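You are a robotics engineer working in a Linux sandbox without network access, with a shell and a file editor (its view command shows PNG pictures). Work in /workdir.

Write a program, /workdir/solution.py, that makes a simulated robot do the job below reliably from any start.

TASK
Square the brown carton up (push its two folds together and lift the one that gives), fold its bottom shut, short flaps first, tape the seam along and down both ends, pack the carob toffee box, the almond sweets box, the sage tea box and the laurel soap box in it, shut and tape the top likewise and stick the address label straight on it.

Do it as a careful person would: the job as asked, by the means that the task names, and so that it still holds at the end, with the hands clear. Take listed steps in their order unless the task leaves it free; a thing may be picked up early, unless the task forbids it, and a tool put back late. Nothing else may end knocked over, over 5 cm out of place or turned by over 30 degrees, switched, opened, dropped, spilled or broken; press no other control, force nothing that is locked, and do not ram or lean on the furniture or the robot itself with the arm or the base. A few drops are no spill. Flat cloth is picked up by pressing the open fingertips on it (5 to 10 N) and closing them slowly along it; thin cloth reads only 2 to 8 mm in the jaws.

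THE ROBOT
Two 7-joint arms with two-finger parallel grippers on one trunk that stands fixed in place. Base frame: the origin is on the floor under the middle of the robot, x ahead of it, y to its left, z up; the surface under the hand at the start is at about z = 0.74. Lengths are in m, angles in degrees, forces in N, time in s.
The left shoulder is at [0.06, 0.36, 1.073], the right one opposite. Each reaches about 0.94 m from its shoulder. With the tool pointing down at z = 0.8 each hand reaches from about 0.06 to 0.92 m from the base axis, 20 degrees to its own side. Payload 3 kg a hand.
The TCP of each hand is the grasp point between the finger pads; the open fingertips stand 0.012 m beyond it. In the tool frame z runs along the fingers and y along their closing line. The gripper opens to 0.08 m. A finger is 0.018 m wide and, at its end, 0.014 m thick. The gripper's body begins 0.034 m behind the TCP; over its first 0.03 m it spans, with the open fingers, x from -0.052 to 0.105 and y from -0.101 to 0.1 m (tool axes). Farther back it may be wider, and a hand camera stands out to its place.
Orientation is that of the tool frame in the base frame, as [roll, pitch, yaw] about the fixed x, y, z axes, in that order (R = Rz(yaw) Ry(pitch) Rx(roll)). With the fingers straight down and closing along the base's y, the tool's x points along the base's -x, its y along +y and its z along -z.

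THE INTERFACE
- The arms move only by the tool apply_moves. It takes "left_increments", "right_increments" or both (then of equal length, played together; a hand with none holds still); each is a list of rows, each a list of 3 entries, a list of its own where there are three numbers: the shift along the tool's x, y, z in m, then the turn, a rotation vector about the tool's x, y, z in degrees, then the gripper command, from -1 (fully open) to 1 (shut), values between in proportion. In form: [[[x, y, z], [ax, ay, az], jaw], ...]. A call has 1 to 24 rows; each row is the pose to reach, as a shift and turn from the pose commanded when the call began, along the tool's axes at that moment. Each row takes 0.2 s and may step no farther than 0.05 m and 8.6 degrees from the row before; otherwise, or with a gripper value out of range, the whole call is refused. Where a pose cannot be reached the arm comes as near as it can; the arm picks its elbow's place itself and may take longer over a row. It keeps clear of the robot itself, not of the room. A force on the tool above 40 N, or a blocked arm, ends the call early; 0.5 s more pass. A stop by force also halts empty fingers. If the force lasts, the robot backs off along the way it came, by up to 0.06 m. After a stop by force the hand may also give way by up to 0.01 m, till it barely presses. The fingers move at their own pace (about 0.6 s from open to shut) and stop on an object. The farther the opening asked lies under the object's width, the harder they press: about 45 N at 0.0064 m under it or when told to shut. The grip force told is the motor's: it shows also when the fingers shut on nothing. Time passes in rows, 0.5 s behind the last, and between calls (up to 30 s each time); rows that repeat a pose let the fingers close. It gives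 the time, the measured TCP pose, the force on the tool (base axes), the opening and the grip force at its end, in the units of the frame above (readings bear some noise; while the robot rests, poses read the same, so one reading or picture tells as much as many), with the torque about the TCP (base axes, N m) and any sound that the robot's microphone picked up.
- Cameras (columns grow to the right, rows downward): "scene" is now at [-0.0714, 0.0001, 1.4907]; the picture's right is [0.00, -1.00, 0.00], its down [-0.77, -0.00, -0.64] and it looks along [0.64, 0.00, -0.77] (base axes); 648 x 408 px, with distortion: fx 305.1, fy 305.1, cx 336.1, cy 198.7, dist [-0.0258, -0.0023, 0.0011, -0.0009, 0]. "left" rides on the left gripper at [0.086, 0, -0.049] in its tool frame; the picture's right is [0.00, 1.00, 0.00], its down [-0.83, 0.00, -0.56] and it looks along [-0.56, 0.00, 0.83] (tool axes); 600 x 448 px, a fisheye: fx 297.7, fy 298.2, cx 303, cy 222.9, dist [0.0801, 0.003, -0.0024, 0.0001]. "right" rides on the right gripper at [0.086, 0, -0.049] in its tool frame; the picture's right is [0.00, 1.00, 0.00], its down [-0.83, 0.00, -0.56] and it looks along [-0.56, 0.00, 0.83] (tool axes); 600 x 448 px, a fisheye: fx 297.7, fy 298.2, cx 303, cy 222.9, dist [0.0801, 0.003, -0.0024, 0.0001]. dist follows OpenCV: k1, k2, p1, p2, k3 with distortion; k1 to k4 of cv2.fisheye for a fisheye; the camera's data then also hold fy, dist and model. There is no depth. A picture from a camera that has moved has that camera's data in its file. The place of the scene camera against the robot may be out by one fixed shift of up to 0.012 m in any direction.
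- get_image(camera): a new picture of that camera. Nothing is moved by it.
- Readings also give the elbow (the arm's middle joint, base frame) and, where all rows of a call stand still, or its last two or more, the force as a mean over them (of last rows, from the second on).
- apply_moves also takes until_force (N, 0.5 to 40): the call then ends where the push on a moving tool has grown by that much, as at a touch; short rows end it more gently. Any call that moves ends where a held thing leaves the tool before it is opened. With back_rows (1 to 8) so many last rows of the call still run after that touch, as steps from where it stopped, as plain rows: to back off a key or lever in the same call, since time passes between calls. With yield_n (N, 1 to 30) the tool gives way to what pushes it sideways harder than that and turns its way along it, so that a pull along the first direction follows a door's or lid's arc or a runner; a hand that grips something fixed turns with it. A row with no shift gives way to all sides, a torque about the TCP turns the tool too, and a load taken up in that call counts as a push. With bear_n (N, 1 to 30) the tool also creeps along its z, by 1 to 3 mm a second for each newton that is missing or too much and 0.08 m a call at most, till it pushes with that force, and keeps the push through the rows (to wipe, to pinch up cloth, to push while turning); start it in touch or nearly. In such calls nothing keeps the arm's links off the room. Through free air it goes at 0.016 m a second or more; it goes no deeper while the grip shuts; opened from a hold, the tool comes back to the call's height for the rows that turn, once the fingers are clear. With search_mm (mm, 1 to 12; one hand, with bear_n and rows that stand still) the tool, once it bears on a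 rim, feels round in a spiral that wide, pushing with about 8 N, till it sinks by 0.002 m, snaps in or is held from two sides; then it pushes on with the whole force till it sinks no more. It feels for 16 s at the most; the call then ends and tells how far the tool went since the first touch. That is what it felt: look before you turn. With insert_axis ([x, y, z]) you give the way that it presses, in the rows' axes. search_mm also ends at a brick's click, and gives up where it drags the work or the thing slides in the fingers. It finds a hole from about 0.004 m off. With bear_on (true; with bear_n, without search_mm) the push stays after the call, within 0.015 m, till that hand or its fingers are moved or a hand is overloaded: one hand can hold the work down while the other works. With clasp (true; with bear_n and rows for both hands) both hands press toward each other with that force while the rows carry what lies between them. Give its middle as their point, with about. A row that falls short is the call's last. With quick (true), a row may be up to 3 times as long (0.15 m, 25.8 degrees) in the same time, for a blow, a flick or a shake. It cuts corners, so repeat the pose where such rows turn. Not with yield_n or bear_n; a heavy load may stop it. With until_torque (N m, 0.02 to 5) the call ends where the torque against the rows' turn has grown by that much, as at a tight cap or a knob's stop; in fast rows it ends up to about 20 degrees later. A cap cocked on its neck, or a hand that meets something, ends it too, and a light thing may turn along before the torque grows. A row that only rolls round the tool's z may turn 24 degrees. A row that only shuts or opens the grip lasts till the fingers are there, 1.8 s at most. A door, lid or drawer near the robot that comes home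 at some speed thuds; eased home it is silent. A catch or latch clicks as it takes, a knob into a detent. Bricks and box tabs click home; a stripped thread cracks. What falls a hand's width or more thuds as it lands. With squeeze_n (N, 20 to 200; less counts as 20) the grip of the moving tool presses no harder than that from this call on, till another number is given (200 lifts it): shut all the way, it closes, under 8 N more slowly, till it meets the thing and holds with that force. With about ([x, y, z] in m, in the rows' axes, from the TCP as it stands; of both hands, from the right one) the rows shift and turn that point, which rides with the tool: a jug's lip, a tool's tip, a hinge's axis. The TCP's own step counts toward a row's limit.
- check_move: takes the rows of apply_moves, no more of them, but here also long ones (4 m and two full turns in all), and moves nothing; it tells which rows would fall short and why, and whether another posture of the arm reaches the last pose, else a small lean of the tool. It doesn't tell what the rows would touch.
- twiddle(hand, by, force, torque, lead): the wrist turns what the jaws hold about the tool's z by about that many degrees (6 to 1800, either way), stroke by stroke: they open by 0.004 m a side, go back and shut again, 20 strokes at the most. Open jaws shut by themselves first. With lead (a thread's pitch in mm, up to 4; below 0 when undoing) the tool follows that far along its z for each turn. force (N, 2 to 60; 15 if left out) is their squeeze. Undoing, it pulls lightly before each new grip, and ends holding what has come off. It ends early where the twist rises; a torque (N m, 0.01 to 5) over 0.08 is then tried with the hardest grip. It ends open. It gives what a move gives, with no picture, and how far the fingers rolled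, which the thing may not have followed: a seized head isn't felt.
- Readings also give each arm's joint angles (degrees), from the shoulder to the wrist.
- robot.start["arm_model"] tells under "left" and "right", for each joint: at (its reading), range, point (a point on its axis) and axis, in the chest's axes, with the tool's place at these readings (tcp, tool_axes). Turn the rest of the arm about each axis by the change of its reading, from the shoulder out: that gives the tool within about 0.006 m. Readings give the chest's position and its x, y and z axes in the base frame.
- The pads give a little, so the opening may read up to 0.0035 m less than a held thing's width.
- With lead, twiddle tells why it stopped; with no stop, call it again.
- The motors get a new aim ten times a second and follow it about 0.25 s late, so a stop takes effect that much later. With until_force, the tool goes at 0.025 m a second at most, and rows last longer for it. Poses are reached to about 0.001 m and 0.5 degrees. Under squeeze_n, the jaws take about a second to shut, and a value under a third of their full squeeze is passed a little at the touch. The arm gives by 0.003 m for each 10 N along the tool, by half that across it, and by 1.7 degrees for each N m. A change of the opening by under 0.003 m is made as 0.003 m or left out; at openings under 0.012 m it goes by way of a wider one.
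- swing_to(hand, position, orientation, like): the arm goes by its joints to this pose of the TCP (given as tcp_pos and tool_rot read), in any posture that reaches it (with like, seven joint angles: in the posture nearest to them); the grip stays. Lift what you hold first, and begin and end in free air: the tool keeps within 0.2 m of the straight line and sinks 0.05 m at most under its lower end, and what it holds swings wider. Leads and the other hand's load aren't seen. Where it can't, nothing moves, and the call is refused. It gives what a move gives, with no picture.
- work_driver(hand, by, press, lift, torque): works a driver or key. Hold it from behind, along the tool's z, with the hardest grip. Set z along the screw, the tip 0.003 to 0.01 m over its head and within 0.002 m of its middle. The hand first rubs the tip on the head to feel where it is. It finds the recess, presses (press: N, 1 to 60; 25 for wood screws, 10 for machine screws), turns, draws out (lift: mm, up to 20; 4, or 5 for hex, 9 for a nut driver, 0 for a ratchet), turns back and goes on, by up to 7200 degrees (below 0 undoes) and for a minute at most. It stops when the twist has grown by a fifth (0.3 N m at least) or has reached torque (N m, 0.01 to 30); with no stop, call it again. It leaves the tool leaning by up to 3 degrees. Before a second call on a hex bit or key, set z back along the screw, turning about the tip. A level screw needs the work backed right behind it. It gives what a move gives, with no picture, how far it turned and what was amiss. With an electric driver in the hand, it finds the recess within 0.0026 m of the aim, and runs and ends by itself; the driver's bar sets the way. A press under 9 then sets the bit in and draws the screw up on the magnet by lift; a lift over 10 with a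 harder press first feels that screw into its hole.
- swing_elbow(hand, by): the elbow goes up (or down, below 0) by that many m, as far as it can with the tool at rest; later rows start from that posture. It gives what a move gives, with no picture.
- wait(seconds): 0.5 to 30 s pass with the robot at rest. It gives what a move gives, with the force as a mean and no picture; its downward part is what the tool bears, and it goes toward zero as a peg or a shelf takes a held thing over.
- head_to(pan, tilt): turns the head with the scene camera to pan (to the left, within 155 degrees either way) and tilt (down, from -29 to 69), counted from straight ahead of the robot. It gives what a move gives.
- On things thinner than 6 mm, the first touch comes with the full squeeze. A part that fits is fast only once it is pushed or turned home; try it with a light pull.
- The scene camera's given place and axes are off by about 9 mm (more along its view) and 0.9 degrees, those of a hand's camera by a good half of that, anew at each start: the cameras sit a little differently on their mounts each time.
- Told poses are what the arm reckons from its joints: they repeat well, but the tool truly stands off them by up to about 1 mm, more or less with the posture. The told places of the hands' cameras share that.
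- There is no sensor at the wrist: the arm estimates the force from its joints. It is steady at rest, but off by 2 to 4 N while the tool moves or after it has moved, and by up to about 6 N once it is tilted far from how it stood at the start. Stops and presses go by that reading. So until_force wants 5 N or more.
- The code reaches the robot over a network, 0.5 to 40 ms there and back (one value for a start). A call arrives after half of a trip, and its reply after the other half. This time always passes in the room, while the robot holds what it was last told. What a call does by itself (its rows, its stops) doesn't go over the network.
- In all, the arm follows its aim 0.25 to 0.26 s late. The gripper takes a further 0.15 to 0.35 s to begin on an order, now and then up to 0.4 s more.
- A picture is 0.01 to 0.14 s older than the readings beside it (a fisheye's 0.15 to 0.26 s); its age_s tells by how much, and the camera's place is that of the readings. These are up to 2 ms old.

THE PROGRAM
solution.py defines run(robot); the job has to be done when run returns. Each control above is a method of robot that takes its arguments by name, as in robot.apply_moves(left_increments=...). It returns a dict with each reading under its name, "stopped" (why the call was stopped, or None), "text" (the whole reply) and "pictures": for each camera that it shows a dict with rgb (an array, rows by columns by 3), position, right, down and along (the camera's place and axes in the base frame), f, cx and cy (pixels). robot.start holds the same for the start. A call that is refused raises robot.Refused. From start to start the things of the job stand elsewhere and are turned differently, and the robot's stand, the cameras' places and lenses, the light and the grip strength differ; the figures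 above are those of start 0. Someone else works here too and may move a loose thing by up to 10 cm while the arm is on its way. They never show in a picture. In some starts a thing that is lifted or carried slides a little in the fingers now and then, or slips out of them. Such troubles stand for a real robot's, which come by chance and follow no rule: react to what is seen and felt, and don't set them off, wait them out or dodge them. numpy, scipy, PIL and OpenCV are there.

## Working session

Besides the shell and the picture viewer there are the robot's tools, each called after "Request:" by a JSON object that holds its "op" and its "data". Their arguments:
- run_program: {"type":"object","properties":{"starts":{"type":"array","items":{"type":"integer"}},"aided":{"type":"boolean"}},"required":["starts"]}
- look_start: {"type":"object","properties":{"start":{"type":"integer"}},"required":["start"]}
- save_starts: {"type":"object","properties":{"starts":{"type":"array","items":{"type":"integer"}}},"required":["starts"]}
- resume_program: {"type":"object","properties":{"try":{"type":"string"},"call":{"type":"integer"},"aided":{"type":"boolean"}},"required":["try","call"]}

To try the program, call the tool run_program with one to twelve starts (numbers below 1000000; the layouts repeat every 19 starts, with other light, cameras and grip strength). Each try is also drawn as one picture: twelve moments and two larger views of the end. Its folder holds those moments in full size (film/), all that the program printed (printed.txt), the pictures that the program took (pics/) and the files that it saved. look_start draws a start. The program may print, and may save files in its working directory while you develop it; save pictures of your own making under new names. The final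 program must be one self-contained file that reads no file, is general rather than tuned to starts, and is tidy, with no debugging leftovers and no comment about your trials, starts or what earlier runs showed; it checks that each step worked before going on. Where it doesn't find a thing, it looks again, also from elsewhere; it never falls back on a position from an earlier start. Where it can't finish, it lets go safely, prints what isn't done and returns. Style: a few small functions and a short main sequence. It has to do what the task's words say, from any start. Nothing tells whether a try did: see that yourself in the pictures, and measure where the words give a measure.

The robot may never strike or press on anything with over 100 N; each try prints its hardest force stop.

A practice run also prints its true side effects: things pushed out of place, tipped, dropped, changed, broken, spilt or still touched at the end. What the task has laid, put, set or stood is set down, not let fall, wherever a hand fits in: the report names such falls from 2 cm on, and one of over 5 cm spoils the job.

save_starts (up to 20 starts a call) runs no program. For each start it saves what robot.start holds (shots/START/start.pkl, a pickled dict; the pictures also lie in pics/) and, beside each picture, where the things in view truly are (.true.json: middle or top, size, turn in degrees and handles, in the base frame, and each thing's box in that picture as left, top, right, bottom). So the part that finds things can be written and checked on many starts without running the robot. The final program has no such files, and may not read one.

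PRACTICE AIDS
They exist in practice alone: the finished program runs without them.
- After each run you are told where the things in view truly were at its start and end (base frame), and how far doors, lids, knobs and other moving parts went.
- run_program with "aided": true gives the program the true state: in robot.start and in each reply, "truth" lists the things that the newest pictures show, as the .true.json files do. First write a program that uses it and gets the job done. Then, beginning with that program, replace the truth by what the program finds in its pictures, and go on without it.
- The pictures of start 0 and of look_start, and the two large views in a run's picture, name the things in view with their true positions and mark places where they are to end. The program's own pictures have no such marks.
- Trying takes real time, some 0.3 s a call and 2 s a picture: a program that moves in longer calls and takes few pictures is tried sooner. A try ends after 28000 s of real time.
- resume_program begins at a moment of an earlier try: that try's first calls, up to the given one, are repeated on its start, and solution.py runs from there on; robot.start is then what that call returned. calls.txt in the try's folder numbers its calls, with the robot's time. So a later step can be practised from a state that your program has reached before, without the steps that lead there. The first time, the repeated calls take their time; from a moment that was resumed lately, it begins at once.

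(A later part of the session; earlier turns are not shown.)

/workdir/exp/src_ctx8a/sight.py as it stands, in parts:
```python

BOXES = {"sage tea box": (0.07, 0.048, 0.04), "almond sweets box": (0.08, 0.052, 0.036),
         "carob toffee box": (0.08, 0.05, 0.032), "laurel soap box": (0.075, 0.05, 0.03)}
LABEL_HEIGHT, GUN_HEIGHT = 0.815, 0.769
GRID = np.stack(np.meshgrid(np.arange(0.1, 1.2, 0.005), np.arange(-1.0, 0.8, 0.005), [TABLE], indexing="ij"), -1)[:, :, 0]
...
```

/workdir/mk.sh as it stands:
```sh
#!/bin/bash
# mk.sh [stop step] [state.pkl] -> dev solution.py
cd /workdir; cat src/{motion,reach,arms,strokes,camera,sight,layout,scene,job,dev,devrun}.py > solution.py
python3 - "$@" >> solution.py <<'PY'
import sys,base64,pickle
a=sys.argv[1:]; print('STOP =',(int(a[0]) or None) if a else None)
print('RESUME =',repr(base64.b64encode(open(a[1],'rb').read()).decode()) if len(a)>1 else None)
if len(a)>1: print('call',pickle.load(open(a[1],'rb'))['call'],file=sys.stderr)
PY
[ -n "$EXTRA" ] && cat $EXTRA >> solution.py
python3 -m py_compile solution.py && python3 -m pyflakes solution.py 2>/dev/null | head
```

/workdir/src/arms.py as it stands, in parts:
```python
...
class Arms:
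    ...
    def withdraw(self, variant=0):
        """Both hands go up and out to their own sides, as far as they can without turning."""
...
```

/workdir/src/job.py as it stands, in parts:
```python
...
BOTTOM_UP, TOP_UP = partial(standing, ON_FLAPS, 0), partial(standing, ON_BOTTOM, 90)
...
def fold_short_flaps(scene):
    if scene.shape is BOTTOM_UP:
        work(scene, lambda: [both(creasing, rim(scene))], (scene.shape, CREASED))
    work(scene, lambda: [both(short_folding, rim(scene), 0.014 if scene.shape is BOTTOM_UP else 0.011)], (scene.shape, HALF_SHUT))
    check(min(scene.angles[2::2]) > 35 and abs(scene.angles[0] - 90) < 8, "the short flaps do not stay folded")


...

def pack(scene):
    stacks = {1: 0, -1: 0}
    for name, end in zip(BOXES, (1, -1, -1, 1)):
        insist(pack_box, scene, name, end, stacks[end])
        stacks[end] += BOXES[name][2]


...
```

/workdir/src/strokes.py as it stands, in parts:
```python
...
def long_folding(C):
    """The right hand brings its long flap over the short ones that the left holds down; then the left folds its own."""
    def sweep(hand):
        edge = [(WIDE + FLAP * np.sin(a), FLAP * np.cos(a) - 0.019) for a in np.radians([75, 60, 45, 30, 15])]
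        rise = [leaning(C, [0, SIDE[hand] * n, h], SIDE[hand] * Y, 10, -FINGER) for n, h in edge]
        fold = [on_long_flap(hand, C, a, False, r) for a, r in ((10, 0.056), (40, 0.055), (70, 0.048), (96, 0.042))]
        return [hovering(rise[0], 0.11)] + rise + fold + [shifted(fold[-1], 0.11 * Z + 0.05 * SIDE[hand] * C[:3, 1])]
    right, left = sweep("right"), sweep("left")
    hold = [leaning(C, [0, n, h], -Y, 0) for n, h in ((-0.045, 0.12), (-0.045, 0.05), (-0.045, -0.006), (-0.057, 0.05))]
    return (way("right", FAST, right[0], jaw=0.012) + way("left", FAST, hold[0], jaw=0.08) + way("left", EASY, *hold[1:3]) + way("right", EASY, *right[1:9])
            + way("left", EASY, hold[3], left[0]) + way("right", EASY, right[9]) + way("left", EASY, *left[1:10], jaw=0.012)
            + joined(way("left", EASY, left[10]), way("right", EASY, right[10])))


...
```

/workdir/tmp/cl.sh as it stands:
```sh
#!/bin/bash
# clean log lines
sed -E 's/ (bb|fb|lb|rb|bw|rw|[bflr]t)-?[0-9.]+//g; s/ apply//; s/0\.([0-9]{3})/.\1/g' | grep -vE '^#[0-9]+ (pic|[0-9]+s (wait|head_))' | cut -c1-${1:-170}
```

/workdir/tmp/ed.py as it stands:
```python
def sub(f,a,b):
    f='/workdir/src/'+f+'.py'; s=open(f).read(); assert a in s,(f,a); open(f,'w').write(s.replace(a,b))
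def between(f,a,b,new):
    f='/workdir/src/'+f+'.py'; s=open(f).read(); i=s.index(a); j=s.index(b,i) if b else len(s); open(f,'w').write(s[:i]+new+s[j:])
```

```bash
cd /workdir; d=$(ls -d runs/* | tail -1); grep -v '^#' $d/log.txt | tmp/cl.sh 170 | grep -v enter | grep -v push | head -130
```

```text
STEP 9 turn_over call 1 t 592.1
  ready 1 / 3 3.17 l2r2 4s
  look bottom (.431,-.171,-141) [86 88 90 93 90] sh0.83 err[-3 2] yaw-0.0 tilt90 lw88 1s
   TRUE [ .386 -0.11   .861] -142.0 90
   TRUE [ .386 -0.11   .946] -142.0 89
   TRUE [ .388 -.109  .934] -143.0 89
   TRUE [ .386 -.111  0.92 ] -144.0 89
   TRUE [ .382 -.114  .908] -144.0 89
   TRUE [ .376 -.119  0.9  ] -145.0 89
   TRUE [ .368 -.124  .893] -147.0 89
   TRUE [ .368 -.124  .872] -147.0 89
   TRUE [ .388 -.108  .859] -145.0 90
   TRUE [ .405 -.096  .845] -105.0 91
   TRUE [ .403 -.094  .844] -54.0 93
   TRUE [ .403 -.094  .844] -54.0 93
  look end (.445,-.154,-143) [] sh0.39 err[-3 4] yaw88.8 tilt93 lw88 1s
  ready 0 / 3 3.36 r0l2 4s
  look end (.445,-.154,-143) [] sh0.78 err[-3 3] yaw88.7 tilt93 lw88 0s
   TRUE [ 0.4   -.091  .844] -62.0 92
   TRUE [ .401 -.092  .876] -59.0 92
   TRUE [ .393 -.099  .869] 29.0 92
   TRUE [ .385 -.107  .864] 33.0 91
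   TRUE [ .375 -.116  .863] 34.0 90
   TRUE [ .365 -.125  .864] 35.0 90
   TRUE [ .357 -.132  .869] 34.0 89
   TRUE [ .355 -.132  .818] 34.0 90
   TRUE [ .364 -.126  .802] 36.0 88
   TRUE [ .372 -0.12   .787] 36.0 89
   TRUE [ .372 -0.12   .787] 36.0 90
   TRUE [ .372 -0.12   .787] 36.0 90
  look top (.418,-.180,-143) [92  4  5  1  0] sh0.23 err[1 1] yaw-0.6 tilt90 lw88 1s
STEP 10 splay call 89 t 667.8
  ready 0 / 1 3.49 l0r0 1s
  look top (.418,-.180,-144) [93  6  4  1  0] sh0.86 err[2 1] yaw-0.2 tilt90 lw88 1s
  NOT POISED ['-0.60 l0r0']
  ready 0 / 1 3.46 l0r1 1s
  look top (.418,-.180,-144) [93  7  4  1  0] sh0.84 err[2 1] yaw-0.2 tilt90 lw88 1s
  NOT POISED ['-2.25 l0r0']
  ready 0 / 1 3.45 l0r1 1s
  look top (.418,-.180,-144) [93  7  4  1  0] sh0.83 err[1 1] yaw-0.4 tilt90 lw88 1s
  look top (.418,-.179,-144) [ 93 -45   4 -45   1] sh0.59 err[3 -0] yaw-0.4 tilt90 lw88 1s
STEP 11 pack call 113 t 693.6
  FAILED no hand can bring the sage tea box to its place insist:1341 pack:1614 insist:1341 pack_box:1607 take_box:1374 ['-0.61 r0l0', '-0.61 r0l0', '-0.10 l0r1', '-0.10 l
no hand can bring the sage tea box to its place
  WITHDRAW ['-0.36 r0l2', '-0.36 r0l2', '-33.30 l0r2', '-108.64 r1l0', '-0.61 r0l0', '-0.61 r0l0', '-0.10 l0r1', '-0.10 l0r1'] [0.83, 0.94, 0.59]
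  LET GO done
  ready 1 / 2 3.57 l0r0 1s
  note sage t (.442,.360,-180) err[0 -0] 0.2
  ready 0 / 1 3.56 l0r0 0s
  look top (.419,-.179,-144) [ 93 -44   0 -45   1] sh0.85 err[3 -1] yaw-0.4 tilt90 lw88 1s
  ready 0 / 2 3.55 l1r0 1s
  note almond (.490,.230,71) err[-0 0] 0.5
  ready 0 / 1 3.57 r0l0 0s
  look top (.418,-.178,-144) [ 92 -46   2 -44   0] sh0.85 err[3 0] yaw-0.3 tilt90 lw88 1s
  ready 0 / 1 3.39 l1r0 0s
  note carob  (.382,.240,180) err[-0 -0] -0.3
  ready 0 / 1 3.56 l0r0 0s
  look top (.418,-.178,-144) [ 92 -47   2 -45   0] sh0.85 err[3 -0] yaw-0.2 tilt90 lw88 0s
  ready 1 / 2 3.59 l0r0 1s
  note laurel (.559,.340,180) err[0 -0] -0.2
  ready 0 / 1 3.56 r0l0 0s
  look top (.418,-.178,-144) [ 93 -46   0 -45   1] sh0.80 err[4 0] yaw0.2 tilt90 lw88 0s
STEP 12 fold_short_flaps call 198 t 839.5
  ready 0 / 1 3.08 l0r2 1s
  look top (.418,-.179,-143) [ 92 -44  -9 -45  -1] sh0.85 err[2 0] yaw-0.7 tilt90 lw88 1s
  FAILED a move was stopped (stopped in row 3 (right hand): the force on the tool passed its limit at 57 N (the readings are from after the stop); the commande run:1750 i
a move was stopped (stopped in row 3 (right hand): the force on the tool passed its limit at 57 N (the readings are from after the stop); the commanded pose is now the me
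  WITHDRAW ['3.41 l0r0'] [0.85, 0.8, 0.85]
  LET GO done
  ready 0 / 1 3.19 l0r0 1s
  look top (.418,-.179,-143) [ 92 -44  57 -45  51] sh0.83 err[2 0] yaw-0.5 tilt90 lw88 1s
  FAILED a move was stopped (stopped in row 3 (right hand): the force on the tool passed its limit at 52 N (the readings are from after the stop); the commande run:1750 i
a move was stopped (stopped in row 3 (right hand): the force on the tool passed its limit at 52 N (the readings are from after the stop); the commanded pose is now the me
  WITHDRAW ['3.38 l0r0'] [0.85, 0.79, 0.83]
  LET GO done
  ready 0 / 1 3.21 l0r0 1s
  look top (.419,-.179,-144) [ 92 -44  56 -44  54] sh0.81 err[2 0] yaw-0.4 tilt90 lw88 1s
  FAILED a move was stopped (stopped in row 3 (right hand): the force on the tool passed its limit at 49 N (the readings are from after the stop); the commande run:1750 i
a move was stopped (stopped in row 3 (right hand): the force on the tool passed its limit at 49 N (the readings are from after the stop); the commanded pose is now the me
  WITHDRAW ['3.40 l0r0'] [0.83, 0.81, 0.81]
  LET GO done
  ready 0 / 1 3.21 l0r0 1s
  look top (.419,-.178,-143) [ 92 -44  56 -45  55] sh0.84 err[1 -1] yaw-0.5 tilt90 lw88 1s
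  FAILED a move was stopped (stopped in row 3 (right hand): the force on the tool passed its limit at 47 N (the readings are from after the stop); the commande run:1750 i
a move was stopped (stopped in row 3 (right hand): the force on the tool passed its limit at 47 N (the readings are from after the stop); the commanded pose is now the me
run:1750 insist:1344
['3.40 l0r0'] [0.83, 0.81, 0.81, 0.84, 0.84]
END 254 in fold_short_flaps GivenUp()
```

```bash
cd /workdir; d=runs/071_start5; sed -n '/STEP 10/,/STEP 11/p' $d/log.txt | tmp/cl.sh 170 | tail -14;  sed -n '/STEP 11/,$p' $d/log.txt | tmp/cl.sh 150 | grep -v enter | sed -n '5,28p';  sed -n '/STEP 12/,$p' $d/log.txt | tmp/cl.sh 200 | head -14; sed -n '/STEP 5/,/STEP 6/p' runs/067_start5/log.txt | tmp/cl.sh 200 | tail -7
```

```text
  NOT POISED ['-0.60 l0r0']
#96 676s L[.388 -.139 .969] F[0.2 1.3 0.3] w12 lw87.5
#97 679s R[.450 -.223 .970] F[0.9 0.2 -0.8] w12 lw87.5
  ready 0 / 1 3.46 l0r1 1s
  look top (.418,-.180,-144) [93  7  4  1  0] sh0.84 err[2 1] yaw-0.2 tilt90 lw88 1s
  NOT POISED ['-2.25 l0r0']
#102 682s L[.388 -.139 .969] F[-0.1 0.6 0.8] w12 lw87.5
#103 685s R[.450 -.224 .970] F[-0.6 -1.2 -0.2] w12 lw87.5
  ready 0 / 1 3.45 l0r1 1s
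  look top (.418,-.180,-144) [93  7  4  1  0] sh0.83 err[1 1] yaw-0.4 tilt90 lw88 1s
#108 687s L[.388 -.139 .968] F[0.0 0.1 1.1] w12 R[.450 -.222 .970] F[-1.1 -1.3 -0.4] w12 lw87.5
#109 693s L[.343 -.080 .968] F[0.8 0.2 0.8] w12 R[.493 -.282 .969] F[-0.1 0.4 -0.6] w12 lw87.5
  look top (.418,-.179,-144) [ 93 -45   4 -45   1] sh0.59 err[3 -0] yaw-0.4 tilt90 lw88 1s
STEP 11 pack call 113 t 693.6
#115 702s R[.496 -.285 1.079] F[-1.4 0.1 -1.4] w30 lw87.5
#117 707s L[.521 .400 1.137] F[-0.6 0.2 0.9] w30 lw87.5
#118 708s R[.520 -.400 1.137] F[-1.7 0.1 1.1] w30 lw87.5
  WITHDRAW ['-0.36 r0l2', '-0.36 r0l2', '-33.30 l0r2', '-108.64 r1l0', '-0.61 r0l0', '-0.61 r0l0', '-0.10 l0r1', '-0.10 l0r1'] [0.83, 0.94, 0.59]
  LET GO done
#119 712s L[.442 .360 .871] F[0.6 0.9 0.8] w30 lw87.5
  ready 1 / 2 3.57 l0r0 1s
  note sage t (.442,.360,-180) err[0 -0] 0.2
#122 715s L[.442 .359 .871] F[0.7 0.8 0.9] w78 lw87.5
#123 716s L[.442 .359 .831] F[0.4 0.6 2.1] w78 lw87.5
#124 718s L[.442 .360 .781] F[-0.3 -0.9 1.0] w78 lw87.5
#125 721s L[.442 .360 .781] F[0.2 -0.7 1.1] w47 lw87.5
#126 722s L[.442 .360 .821] F[0.3 0.4 0.2] w47 lw87.5
#127 724s L[.442 .359 .970] F[-0.1 0.8 0.9] w47 lw87.5
#128 728s L[.385 -.205 .969] F[-0.8 0.4 1.6] w47 lw87.5
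  ready 0 / 1 3.56 l0r0 0s
  look top (.419,-.179,-144) [ 93 -44   0 -45   1] sh0.85 err[3 -1] yaw-0.4 tilt90 lw88 1s
#133 732s L[.386 -.204 .840] F[0.1 0.2 0.4] w47 lw87.5
#134 734s L[.386 -.205 .808] F[1.9 1.0 16.8] w47 lw87.5
#135 737s L[.386 -.206 .811] F[0.6 1.6 3.7] w62 lw87.5
#136 739s L[.385 -.203 .849] F[0.1 0.4 1.5] w62 lw87.5
#137 740s L[.385 -.204 .970] F[0.0 0.7 1.1] w62 lw87.5
#139 748s L[.488 .231 .868] F[0.5 -0.2 2.2] w62
  ready 0 / 2 3.55 l1r0 1s
STEP 12 fold_short_flaps call 198 t 839.5
#199 843s L[.523 -.103 .967] F[0.2 0.2 1.0] w62
#200 844s R[.520 -.400 1.137] F[-2.1 -1.8 -0.9] w30
#201 847s swing R[.339 -.242 1.137] F[-0.2 -0.2 -0.6] w30
#202 849s R[.314 -.253 .966] F[-2.3 -1.1 -0.1] w30 lw87.5
  enter right True dq [-4  3  2  0  2 -2 -3] [ 81 -59 -40 143 -30  96  22]
  ready 0 / 1 3.08 l0r2 1s
  look top (.418,-.179,-143) [ 92 -44  -9 -45  -1] sh0.85 err[2 0] yaw-0.7 tilt90 lw88 1s
#207 852s L[.522 -.101 .966] F[-0.6 0.5 0.9] w30 R[.314 -.256 .966] F[-2.1 -0.7 -0.5] w30 lw87.5
#208 856s L[.466 -.143 .848] F[1.4 -0.9 3.2] w30 R[.369 -.214 .847] F[-3.8 0.6 4.7] w29 lw87.5
#209 857s L[.467 -.143 .840] F[-0.2 2.7 5.1] w30 R[.371 -.213 .839] F[-5.4 -2.7 10.0] w30 lw87.5 stopped in row 3 (right hand): the force on the tool passed its limit at 57 N (the readings are from af
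  FAILED a move was stopped (stopped in row 3 (right hand): the force on the tool passed its limit at 57 N (the readings are from after the stop); the commande run:1750 insist:1341 fold_short_flaps:15
a move was stopped (stopped in row 3 (right hand): the force on the tool passed its limit at 57 N (the readings are from after the stop); the commanded pose is now the measured one)
#210 860s L[.469 -.141 .949] F[0.6 0.6 1.0] w30 lw87.5
  look bottom (.417,-.177,-144) [ 89 -44  35 -44  29] sh0.94 err[-3 -0] yaw-0.1 tilt90 lw89 1s
#256 422s L[.522 -.102 1.041] F[0.5 0.6 1.4] w36 R[.313 -.253 1.040] F[-0.9 0.0 -0.5] w42 lw88.8
#257 425s L[.465 -.142 .922] F[-0.6 -0.2 4.2] w30 R[.369 -.212 .921] F[-1.4 0.3 4.2] w30 lw88.1
#258 427s L[.466 -.142 .907] F[0.1 0.4 6.6] w30 R[.369 -.212 .906] F[-2.3 -1.0 5.0] w30 lw88.1
#259 429s L[.469 -.140 1.019] F[0.3 -0.5 1.0] w30 R[.366 -.214 1.019] F[-0.9 -1.1 0.0] w30 lw87.8
  look bottom (.415,-.178,-142) [ 87 -44  61 -44  54] sh0.93 err[-5 -0] yaw-0.6 tilt90 lw88 1s
STEP 6 fold_long_flaps call 263 t 429.7
```

View /workdir/runs/071_start5/film.png

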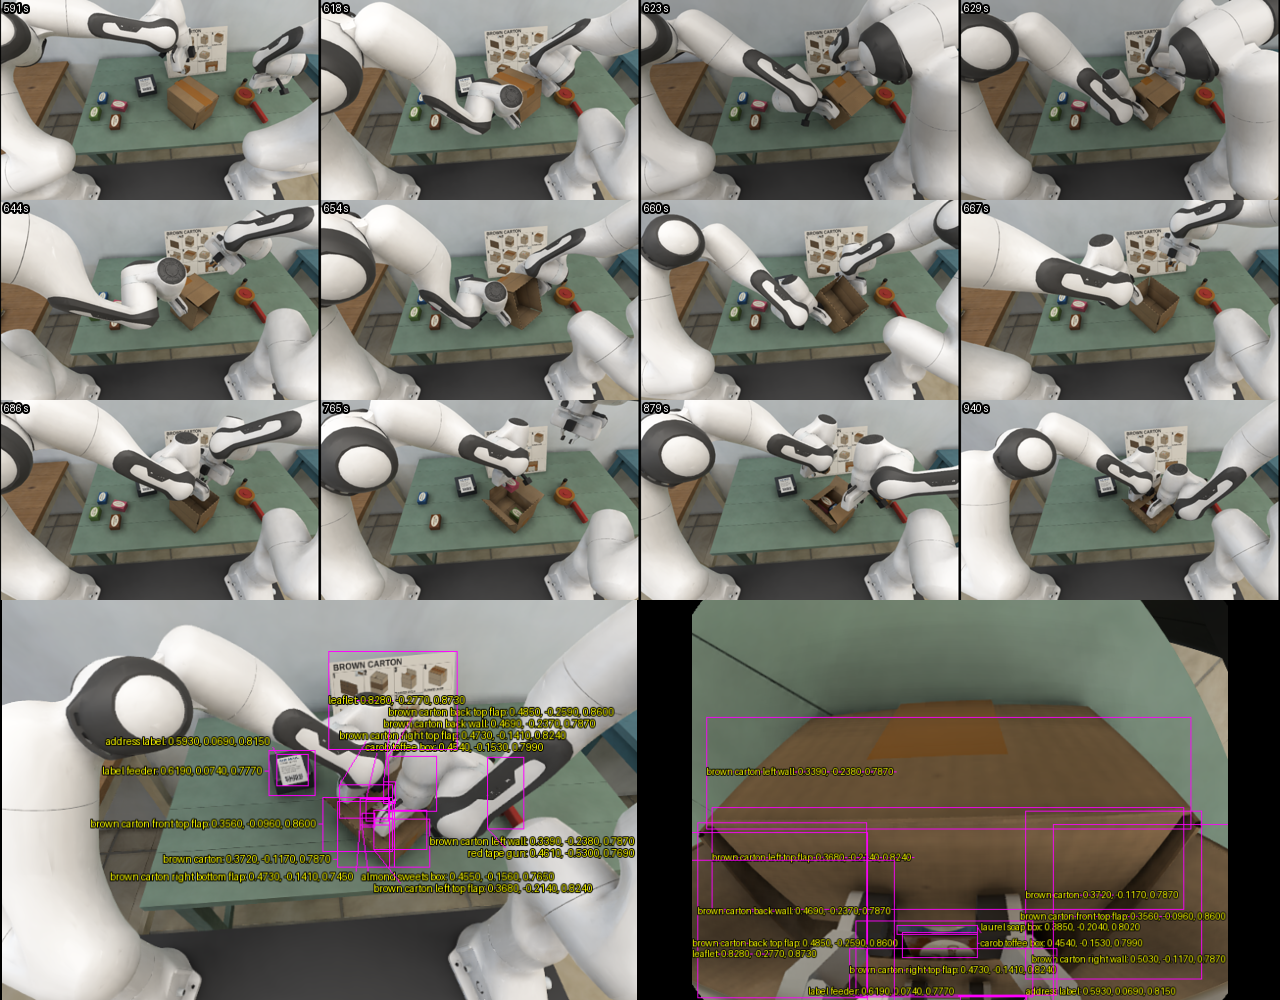

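```bash
cd /workdir; python3 - <<'EOF'
exec(open('tmp/ed.py').read())
between('sight','BOXES = {','LABEL_HEIGHT,','''BOXES = {"carob toffee box": (0.08, 0.05, 0.032), "almond sweets box": (0.08, 0.052, 0.036),
         "sage tea box": (0.07, 0.048, 0.04), "laurel soap box": (0.075, 0.05, 0.03)}
''')
sub('job','zip(BOXES, (1, -1, -1, 1))','zip(BOXES, (1, -1, 1, -1))')
sub('job','''def pack(scene):
''','''def pack(scene):
    scene.arms.withdraw()
''')
sub('job','0.014 if scene.shape is BOTTOM_UP else 0.011','0.014 if scene.shape is BOTTOM_UP else 0.005')
sub('strokes','(-0.045, -0.006), (-0.057, 0.05)','(-0.045, -0.004), (-0.057, 0.05)')
EOF
./mk.sh 0 runs/067_start5/state09.pkl; sed -n '/STEP 6/,/STEP 8/p' runs/067_start5/log.txt | tmp/cl.sh 120 | grep -v push | head -42
```

```text
STEP 6 fold_long_flaps call 263 t 429.7
#264 434s R[.367 -.214 1.137] F[-1.4 0.1 -0.7] w30 lw87.8
#265 437s swing R[.514 -.305 1.137] F[-1.6 0.3 0.1] w30 lw87.8
#266 438s R[.512 -.306 1.028] F[-2.1 0.1 1.1] w30 lw87.8
  enter right True dq [-2  1  1  0  1  0 -1] [  53  -21  -43  124   -6   76 -114]
#267 442s L[.388 -.142 1.040] F[-0.6 1.9 0.9] w30 lw87.8
  ready 0 / 1 3.11 r2l0 2s
  look bottom (.414,-.176,-143) [ 88 -42  56 -46  53] sh0.84 err[-4 2] yaw-0.4 tilt90 lw88 1s
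#272 444s R[.512 -.303 1.029] F[-1.1 -0.2 0.1] w12 lw87.8
#273 446s L[.387 -.140 1.040] F[-0.8 1.2 1.2] w80 lw87.8
#274 451s L[.387 -.140 .916] F[0.4 1.9 6.1] w79 R[.485 -.268 .968] F[0.2 -0.6 -2.2] w12 lw87.4
#275 456s L[.317 -.048 1.029] F[1.0 0.7 1.3] w80 R[.436 -.204 .924] F[-3.0 0.2 12.5] w12 lw87.4
#276 462s L[.396 -.153 .922] F[-4.8 6.5 11.9] w12 lw87.4
#277 464s L[.367 -.113 1.029] F[-0.1 0.5 1.3] w12 R[.466 -.244 1.030] F[-1.2 -0.5 0.9] w12 lw87.5
  look bottom (.431,-.173,-143) [87 43 86 44 86] sh0.65 err[-2 0] yaw-0.1 tilt90 lw88 1s
STEP 7 tape call 281 t 465.3
#282 470s R[.483 -.543 .943] F[-0.6 2.3 -0.7] w12
  ready 0 / 1 3.52 r0l0 0s
  note tape g (.457,-.530,7) err[-2 -1] 0.9
#285 473s R[.424 -.550 .864] F[-2.6 0.7 1.1] w60
#286 474s R[.424 -.551 .823] F[-2.2 0.1 0.5] w60
#287 476s R[.424 -.550 .773] F[-2.0 1.2 -1.1] w60
#288 477s R[.424 -.551 .773] F[-2.0 0.8 -1.2] w22
#289 479s R[.424 -.550 .812] F[-1.6 -0.2 -5.4] w22
#290 481s R[.423 -.551 .970] F[-1.1 -1.6 -5.4] w22
#291 488s R[.424 -.550 1.213] F[-2.0 0.9 -4.4] w22
#292 491s swing R[.584 -.062 1.213] F[-2.0 -1.4 -4.6] w22
#293 492s R[.583 -.063 1.183] F[-1.3 -0.1 -4.8] w22
  enter right True dq [0 0 0 0 0 0 0] [ 11  26  -4  91  86 121  67]
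#294 495s L[.378 -.217 1.042] F[0.7 0.6 1.0] w12
  ready 0 / 1 3.27 r2l0 3s
  grip [-35 17 -1] ry-11 true [-39 18 -3] ry-9
  look bottom (.429,-.171,-143) [89 42 86 48 86] sh0.85 err[-3 3] yaw-0.2 tilt90 lw88 1s
#300 498s L[.376 -.215 .944] F[0.2 0.8 6.4] w70 lw87.4
#301 500s L[.376 -.216 .923] F[-0.3 1.2 16.5] w69
#302 503s R[.594 -.053 1.024] F[-0.3 -3.2 -4.0] w22
#303 504s R[.587 -.058 1.024] F[-0.5 -2.7 -4.9] w22
#304 505s R[.587 -.058 1.024] F[-0.5 -2.6 -5.0] w22
#305 506s R[.585 -.059 1.024] F[-0.1 -2.4 -5.1] w22
#306 506s R[.584 -.060 1.023] F[0.3 -1.9 -5.1] w22
#307 507s R[.582 -.062 1.024] F[0.1 -1.8 -4.9] w22
#308 508s R[.580 -.063 1.024] F[-0.9 -2.1 -4.7] w22call 363
```

Request:
{"op": "resume_program", "data": {"try": "067_start5", "call": 363, "aided": true}}

```text
start 5: the program ran to its end; ended at 1123 s after 285 calls; force stops 1, the hardest at 49 N; side effects: none; picture: runs/072_start5/film.png
truly, at the start (base frame, m): brown carton middle [0.362, -0.209, 0.742], turned -68.0 degrees; carob toffee box middle [0.306, 0.054, 0.756], turned 44.0 degrees; brown carton inside top [0.326, -0.223, 0.818], turned -68.0 degrees; almond sweets box middle [0.49, 0.23, 0.758], turned 71.0 degrees; sage tea box middle [0.429, -0.015, 0.76], turned 95.0 degrees; laurel soap box middle [0.456, 0.093, 0.755], turned 122.0 degrees; address label middle [0.593, 0.069, 0.815], turned -79.0 degrees; label feeder middle [0.619, 0.074, 0.777], turned -79.0 degrees; brown carton back top flap middle [0.496, -0.316, 0.751], turned to 0.0 degrees (shut 90.0, open 0.0); brown carton back wall middle [0.419, -0.348, 0.751], turned to 178.0 degrees (shut 90.0, open 0.0); brown carton front top flap middle [0.44, -0.177, 0.742], turned to 0.0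 degrees (shut 90.0, open 0.0); brown carton left top flap middle [0.427, -0.155, 0.748], turned to 0.0 degrees (shut 90.0, open 0.0); brown carton left wall middle [0.353, -0.185, 0.748], turned to 2.0 degrees (shut 90.0, open 0.0); brown carton back bottom flap middle [0.341, -0.379, 0.751], turned to 0.0 degrees (shut 90.0, open 0.0); red tape gun middle [0.459, -0.529, 0.769], turned 6.0 degrees; brown carton front bottom flap middle [0.285, -0.24, 0.742], turned to 0.0 degrees (shut 90.0, open 0.0)
truly, at the end (base frame, m): brown carton middle [0.365, -0.113, 0.787], turned 36.0 degrees; address label middle [0.593, 0.069, 0.815], turned -79.0 degrees; brown carton back top flap middle [0.437, -0.203, 0.833], turned to 90.3 degrees (shut 90.0, open 0.0); red tape gun middle [0.463, -0.529, 0.769], turned 7.0 degrees; brown carton back wall middle [0.459, -0.234, 0.787], turned to 92.6 degrees (shut 90.0, open 0.0); brown carton left top flap middle [0.359, -0.21, 0.829], turned to 90.0 degrees (shut 90.0, open 0.0); brown carton right top flap middle [0.465, -0.138, 0.829], turned to 90.0 degrees (shut 90.0, open 0.0); brown carton front top flap middle [0.387, -0.144, 0.833], turned to 90.3 degrees (shut 90.0, open 0.0); brown carton left wall middle [0.329, -0.233, 0.787], turned to 87.4 degrees (shut 90.0, open 0.0)
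truly, parts that move: brown carton back top flap turns from 90 (shut) to 0 (open) degrees: 0 at the start, -66.1 to 90.3 on the way, 90.3 at the end; brown carton back wall turns from 90 (shut) to 0 (open) degrees: 178 at the start, 92.5 to 178 on the way, 92.6 at the end; brown carton front top flap turns from 90 (shut) to 0 (open) degrees: 0 at the start, -63.3 to 90.3 on the way, 90.3 at the end; brown carton left top flap turns from 90 (shut) to 0 (open) degrees: 0 at the start, 0 to 96.3 on the way, 90 at the end; brown carton left wall turns from 90 (shut) to 0 (open) degrees: 2 at the start, 2 to 87.5 on the way, 87.4 at the end; brown carton back bottom flap turns from 90 (shut) to 0 (open) degrees: 0 at the start, 0 to 90.3 on the way, 90 at the end; brown carton front bottom flap turns from 90 (shut) to 0 (open) degrees: 0 at the start, 0 to 90.3 on the way, 90.1 at the end; brown carton left bottom flap turns from 90 (shut) to 0 (open) degrees: 90 at the start, 89.7 to 90 on the way, 89.7 at the end
in stick_label GivenUp() ['a move was stopped (stopped in row 24 (left hand): the force', 'no hand can bring the label to the carton', 'no hand can bring the label to the carton', 'no hand can bring the label to the carton', 'no hand can bring the label to the carton']
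```

```bash
cd /workdir; d=$(ls -d runs/* | tail -1); grep -v '^#' $d/log.txt | tmp/cl.sh 170 | grep -v 'enter\|push\|ready' | head -130
```

```text
STEP 9 turn_over call 1 t 592.1
  look bottom (.431,-.171,-141) [87 88 90 93 90] sh0.84 err[-3 2] yaw0.1 tilt90 lw88 1s
  look end (.449,-.151,-142) [] sh0.43 err[-4 4] yaw88.5 tilt93 lw88 1s
  look end (.449,-.151,-142) [] sh0.80 err[-4 4] yaw88.2 tilt93 lw88 0s
  look top (.419,-.180,-143) [92  3  4  1  0] sh0.42 err[2 1] yaw-0.6 tilt90 lw88 1s
STEP 10 splay call 42 t 660.5
  look top (.419,-.180,-144) [93  7  4  1  0] sh0.80 err[2 1] yaw-0.4 tilt90 lw88 0s
  look top (.418,-.179,-144) [ 93 -44   3 -45   1] sh0.58 err[3 1] yaw-0.2 tilt90 lw88 1s
STEP 11 pack call 54 t 673.3
  WITHDRAW ['3.50 l0r0'] [0.8, 0.95, 0.58]
  note carob  (.382,.240,180) err[0 -0] -0.3
  look top (.419,-.179,-144) [ 93 -45   0 -46   1] sh0.85 err[3 1] yaw-0.1 tilt90 lw88 0s
  note almond (.490,.230,71) err[-0 0] 0.4
  look top (.417,-.177,-144) [ 92 -46   2 -45   0] sh0.87 err[3 1] yaw0.1 tilt90 lw88 0s
  note sage t (.442,.359,-180) err[0 -1] 0.1
  look top (.417,-.177,-143) [ 92 -45   1 -45   1] sh0.83 err[2 -0] yaw-0.8 tilt90 lw88 0s
  note laurel (.559,.340,180) err[0 -0] -0.1
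  look top (.417,-.177,-144) [ 92 -45   1 -45   0] sh0.83 err[2 -0] yaw-0.4 tilt90 lw88 0s
STEP 12 fold_short_flaps call 137 t 815.0
  look top (.416,-.177,-143) [ 92 -43 -10 -45   0] sh0.85 err[2 -0] yaw-0.6 tilt90 lw88 0s
  look top (.416,-.177,-143) [ 92 -43  55 -44  46] sh0.85 err[1 -0] yaw-0.6 tilt90 lw88 1s
STEP 13 fold_long_flaps call 153 t 837.2
  look top (.417,-.176,-143) [ 93 -44  55 -46  53] sh0.87 err[2 0] yaw-0.6 tilt90 lw88 0s
  FAILED a move was stopped (stopped in row 24 (left hand): the force on the tool passed its limit at 49 N (the readings are from after the stop); the commande run:1751 i
a move was stopped (stopped in row 24 (left hand): the force on the tool passed its limit at 49 N (the readings are from after the stop); the commanded pose is now the me
  WITHDRAW ['3.22 l0r0'] [0.87, 0.85, 0.87]
  LET GO done
  look top (.411,-.176,-144) [92 48 87 49 86] sh0.83 err[2 1] yaw0.2 tilt90 lw88 1s
  look top (.410,-.174,-144) [92 55 86 52 87] sh0.84 err[2 1] yaw-0.0 tilt90 lw88 1s
STEP 14 tape call 187 t 913.1
  note tape g (.458,-.531,7) err[-3 -1] 0.4
  grip [-35 17 -0] ry-10 true [-40 18 -3] ry-9
  look top (.410,-.173,-144) [94 49 86 49 88] sh0.83 err[3 2] yaw0.0 tilt90 lw88 0s
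  look top (.411,-.175,-145) [ 93  95 101 103  90] sh0.69 err[2 -0] yaw1.0 tilt90 lw87 1s
STEP 15 return_gun call 258 t 1019.6
  note tape g (.459,-.530,7) err[-4 -1] 0.5
STEP 16 stick_label call 267 t 1037.4
  FAILED no hand can bring the label to the carton run:1751 insist:1341 stick_label:1627 ['-1.42 l2r2', '-0.40 l0r2', '-1.07 l2r2', '-32.10 l0r2'] [0.84, 0.83, 0.74, 0.69
no hand can bring the label to the carton
  WITHDRAW ['-1.34 l2r2', '-0.41 l0r2', '-0.51 l2r2', '-37.84 l0r2', '-1.42 l2r2', '-0.40 l0r2', '-1.07 l2r2', '-32.10 l0r2'] [0.83, 0.74, 0.69]
  LET GO done
  FAILED no hand can bring the label to the carton run:1751 insist:1341 stick_label:1627 ['-1.38 l2r1', '-0.40 r2l0', '-1.07 l2r2', '-32.10 r2l0'] [0.84, 0.83, 0.74, 0.69
no hand can bring the label to the carton
  WITHDRAW ['-1.34 l2r2', '-0.41 r2l0', '-0.51 l2r2', '-37.84 r2l0', '-1.38 l2r1', '-0.40 r2l0', '-1.07 l2r2', '-32.10 r2l0'] [0.83, 0.74, 0.69]
  LET GO done
  FAILED no hand can bring the label to the carton run:1751 insist:1341 stick_label:1627 ['-1.38 l2r0', '-0.40 r2l0', '-1.07 l2r2', '-32.10 r2l0'] [0.84, 0.83, 0.74, 0.69
no hand can bring the label to the carton
  WITHDRAW ['-1.34 l2r2', '-0.41 r2l0', '-0.51 l2r2', '-37.84 r2l0', '-1.38 l2r0', '-0.40 r2l0', '-1.07 l2r2', '-32.10 r2l0'] [0.83, 0.74, 0.69]
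  LET GO done
  FAILED no hand can bring the label to the carton run:1751 insist:1341 stick_label:1627 ['-1.39 l2r1', '-0.40 r2l0', '-1.07 l2r2', '-32.10 r2l0'] [0.84, 0.83, 0.74, 0.69
no hand can bring the label to the carton
run:1751 insist:1344
['-1.34 l2r2', '-0.41 r2l0', '-0.51 l2r2', '-37.84 r2l0', '-1.39 l2r1', '-0.40 r2l0', '-1.07 l2r2', '-32.10 r2l0'] [0.84, 0.84, 0.83, 0.74, 0.69]
END 285 in stick_label GivenUp()
```

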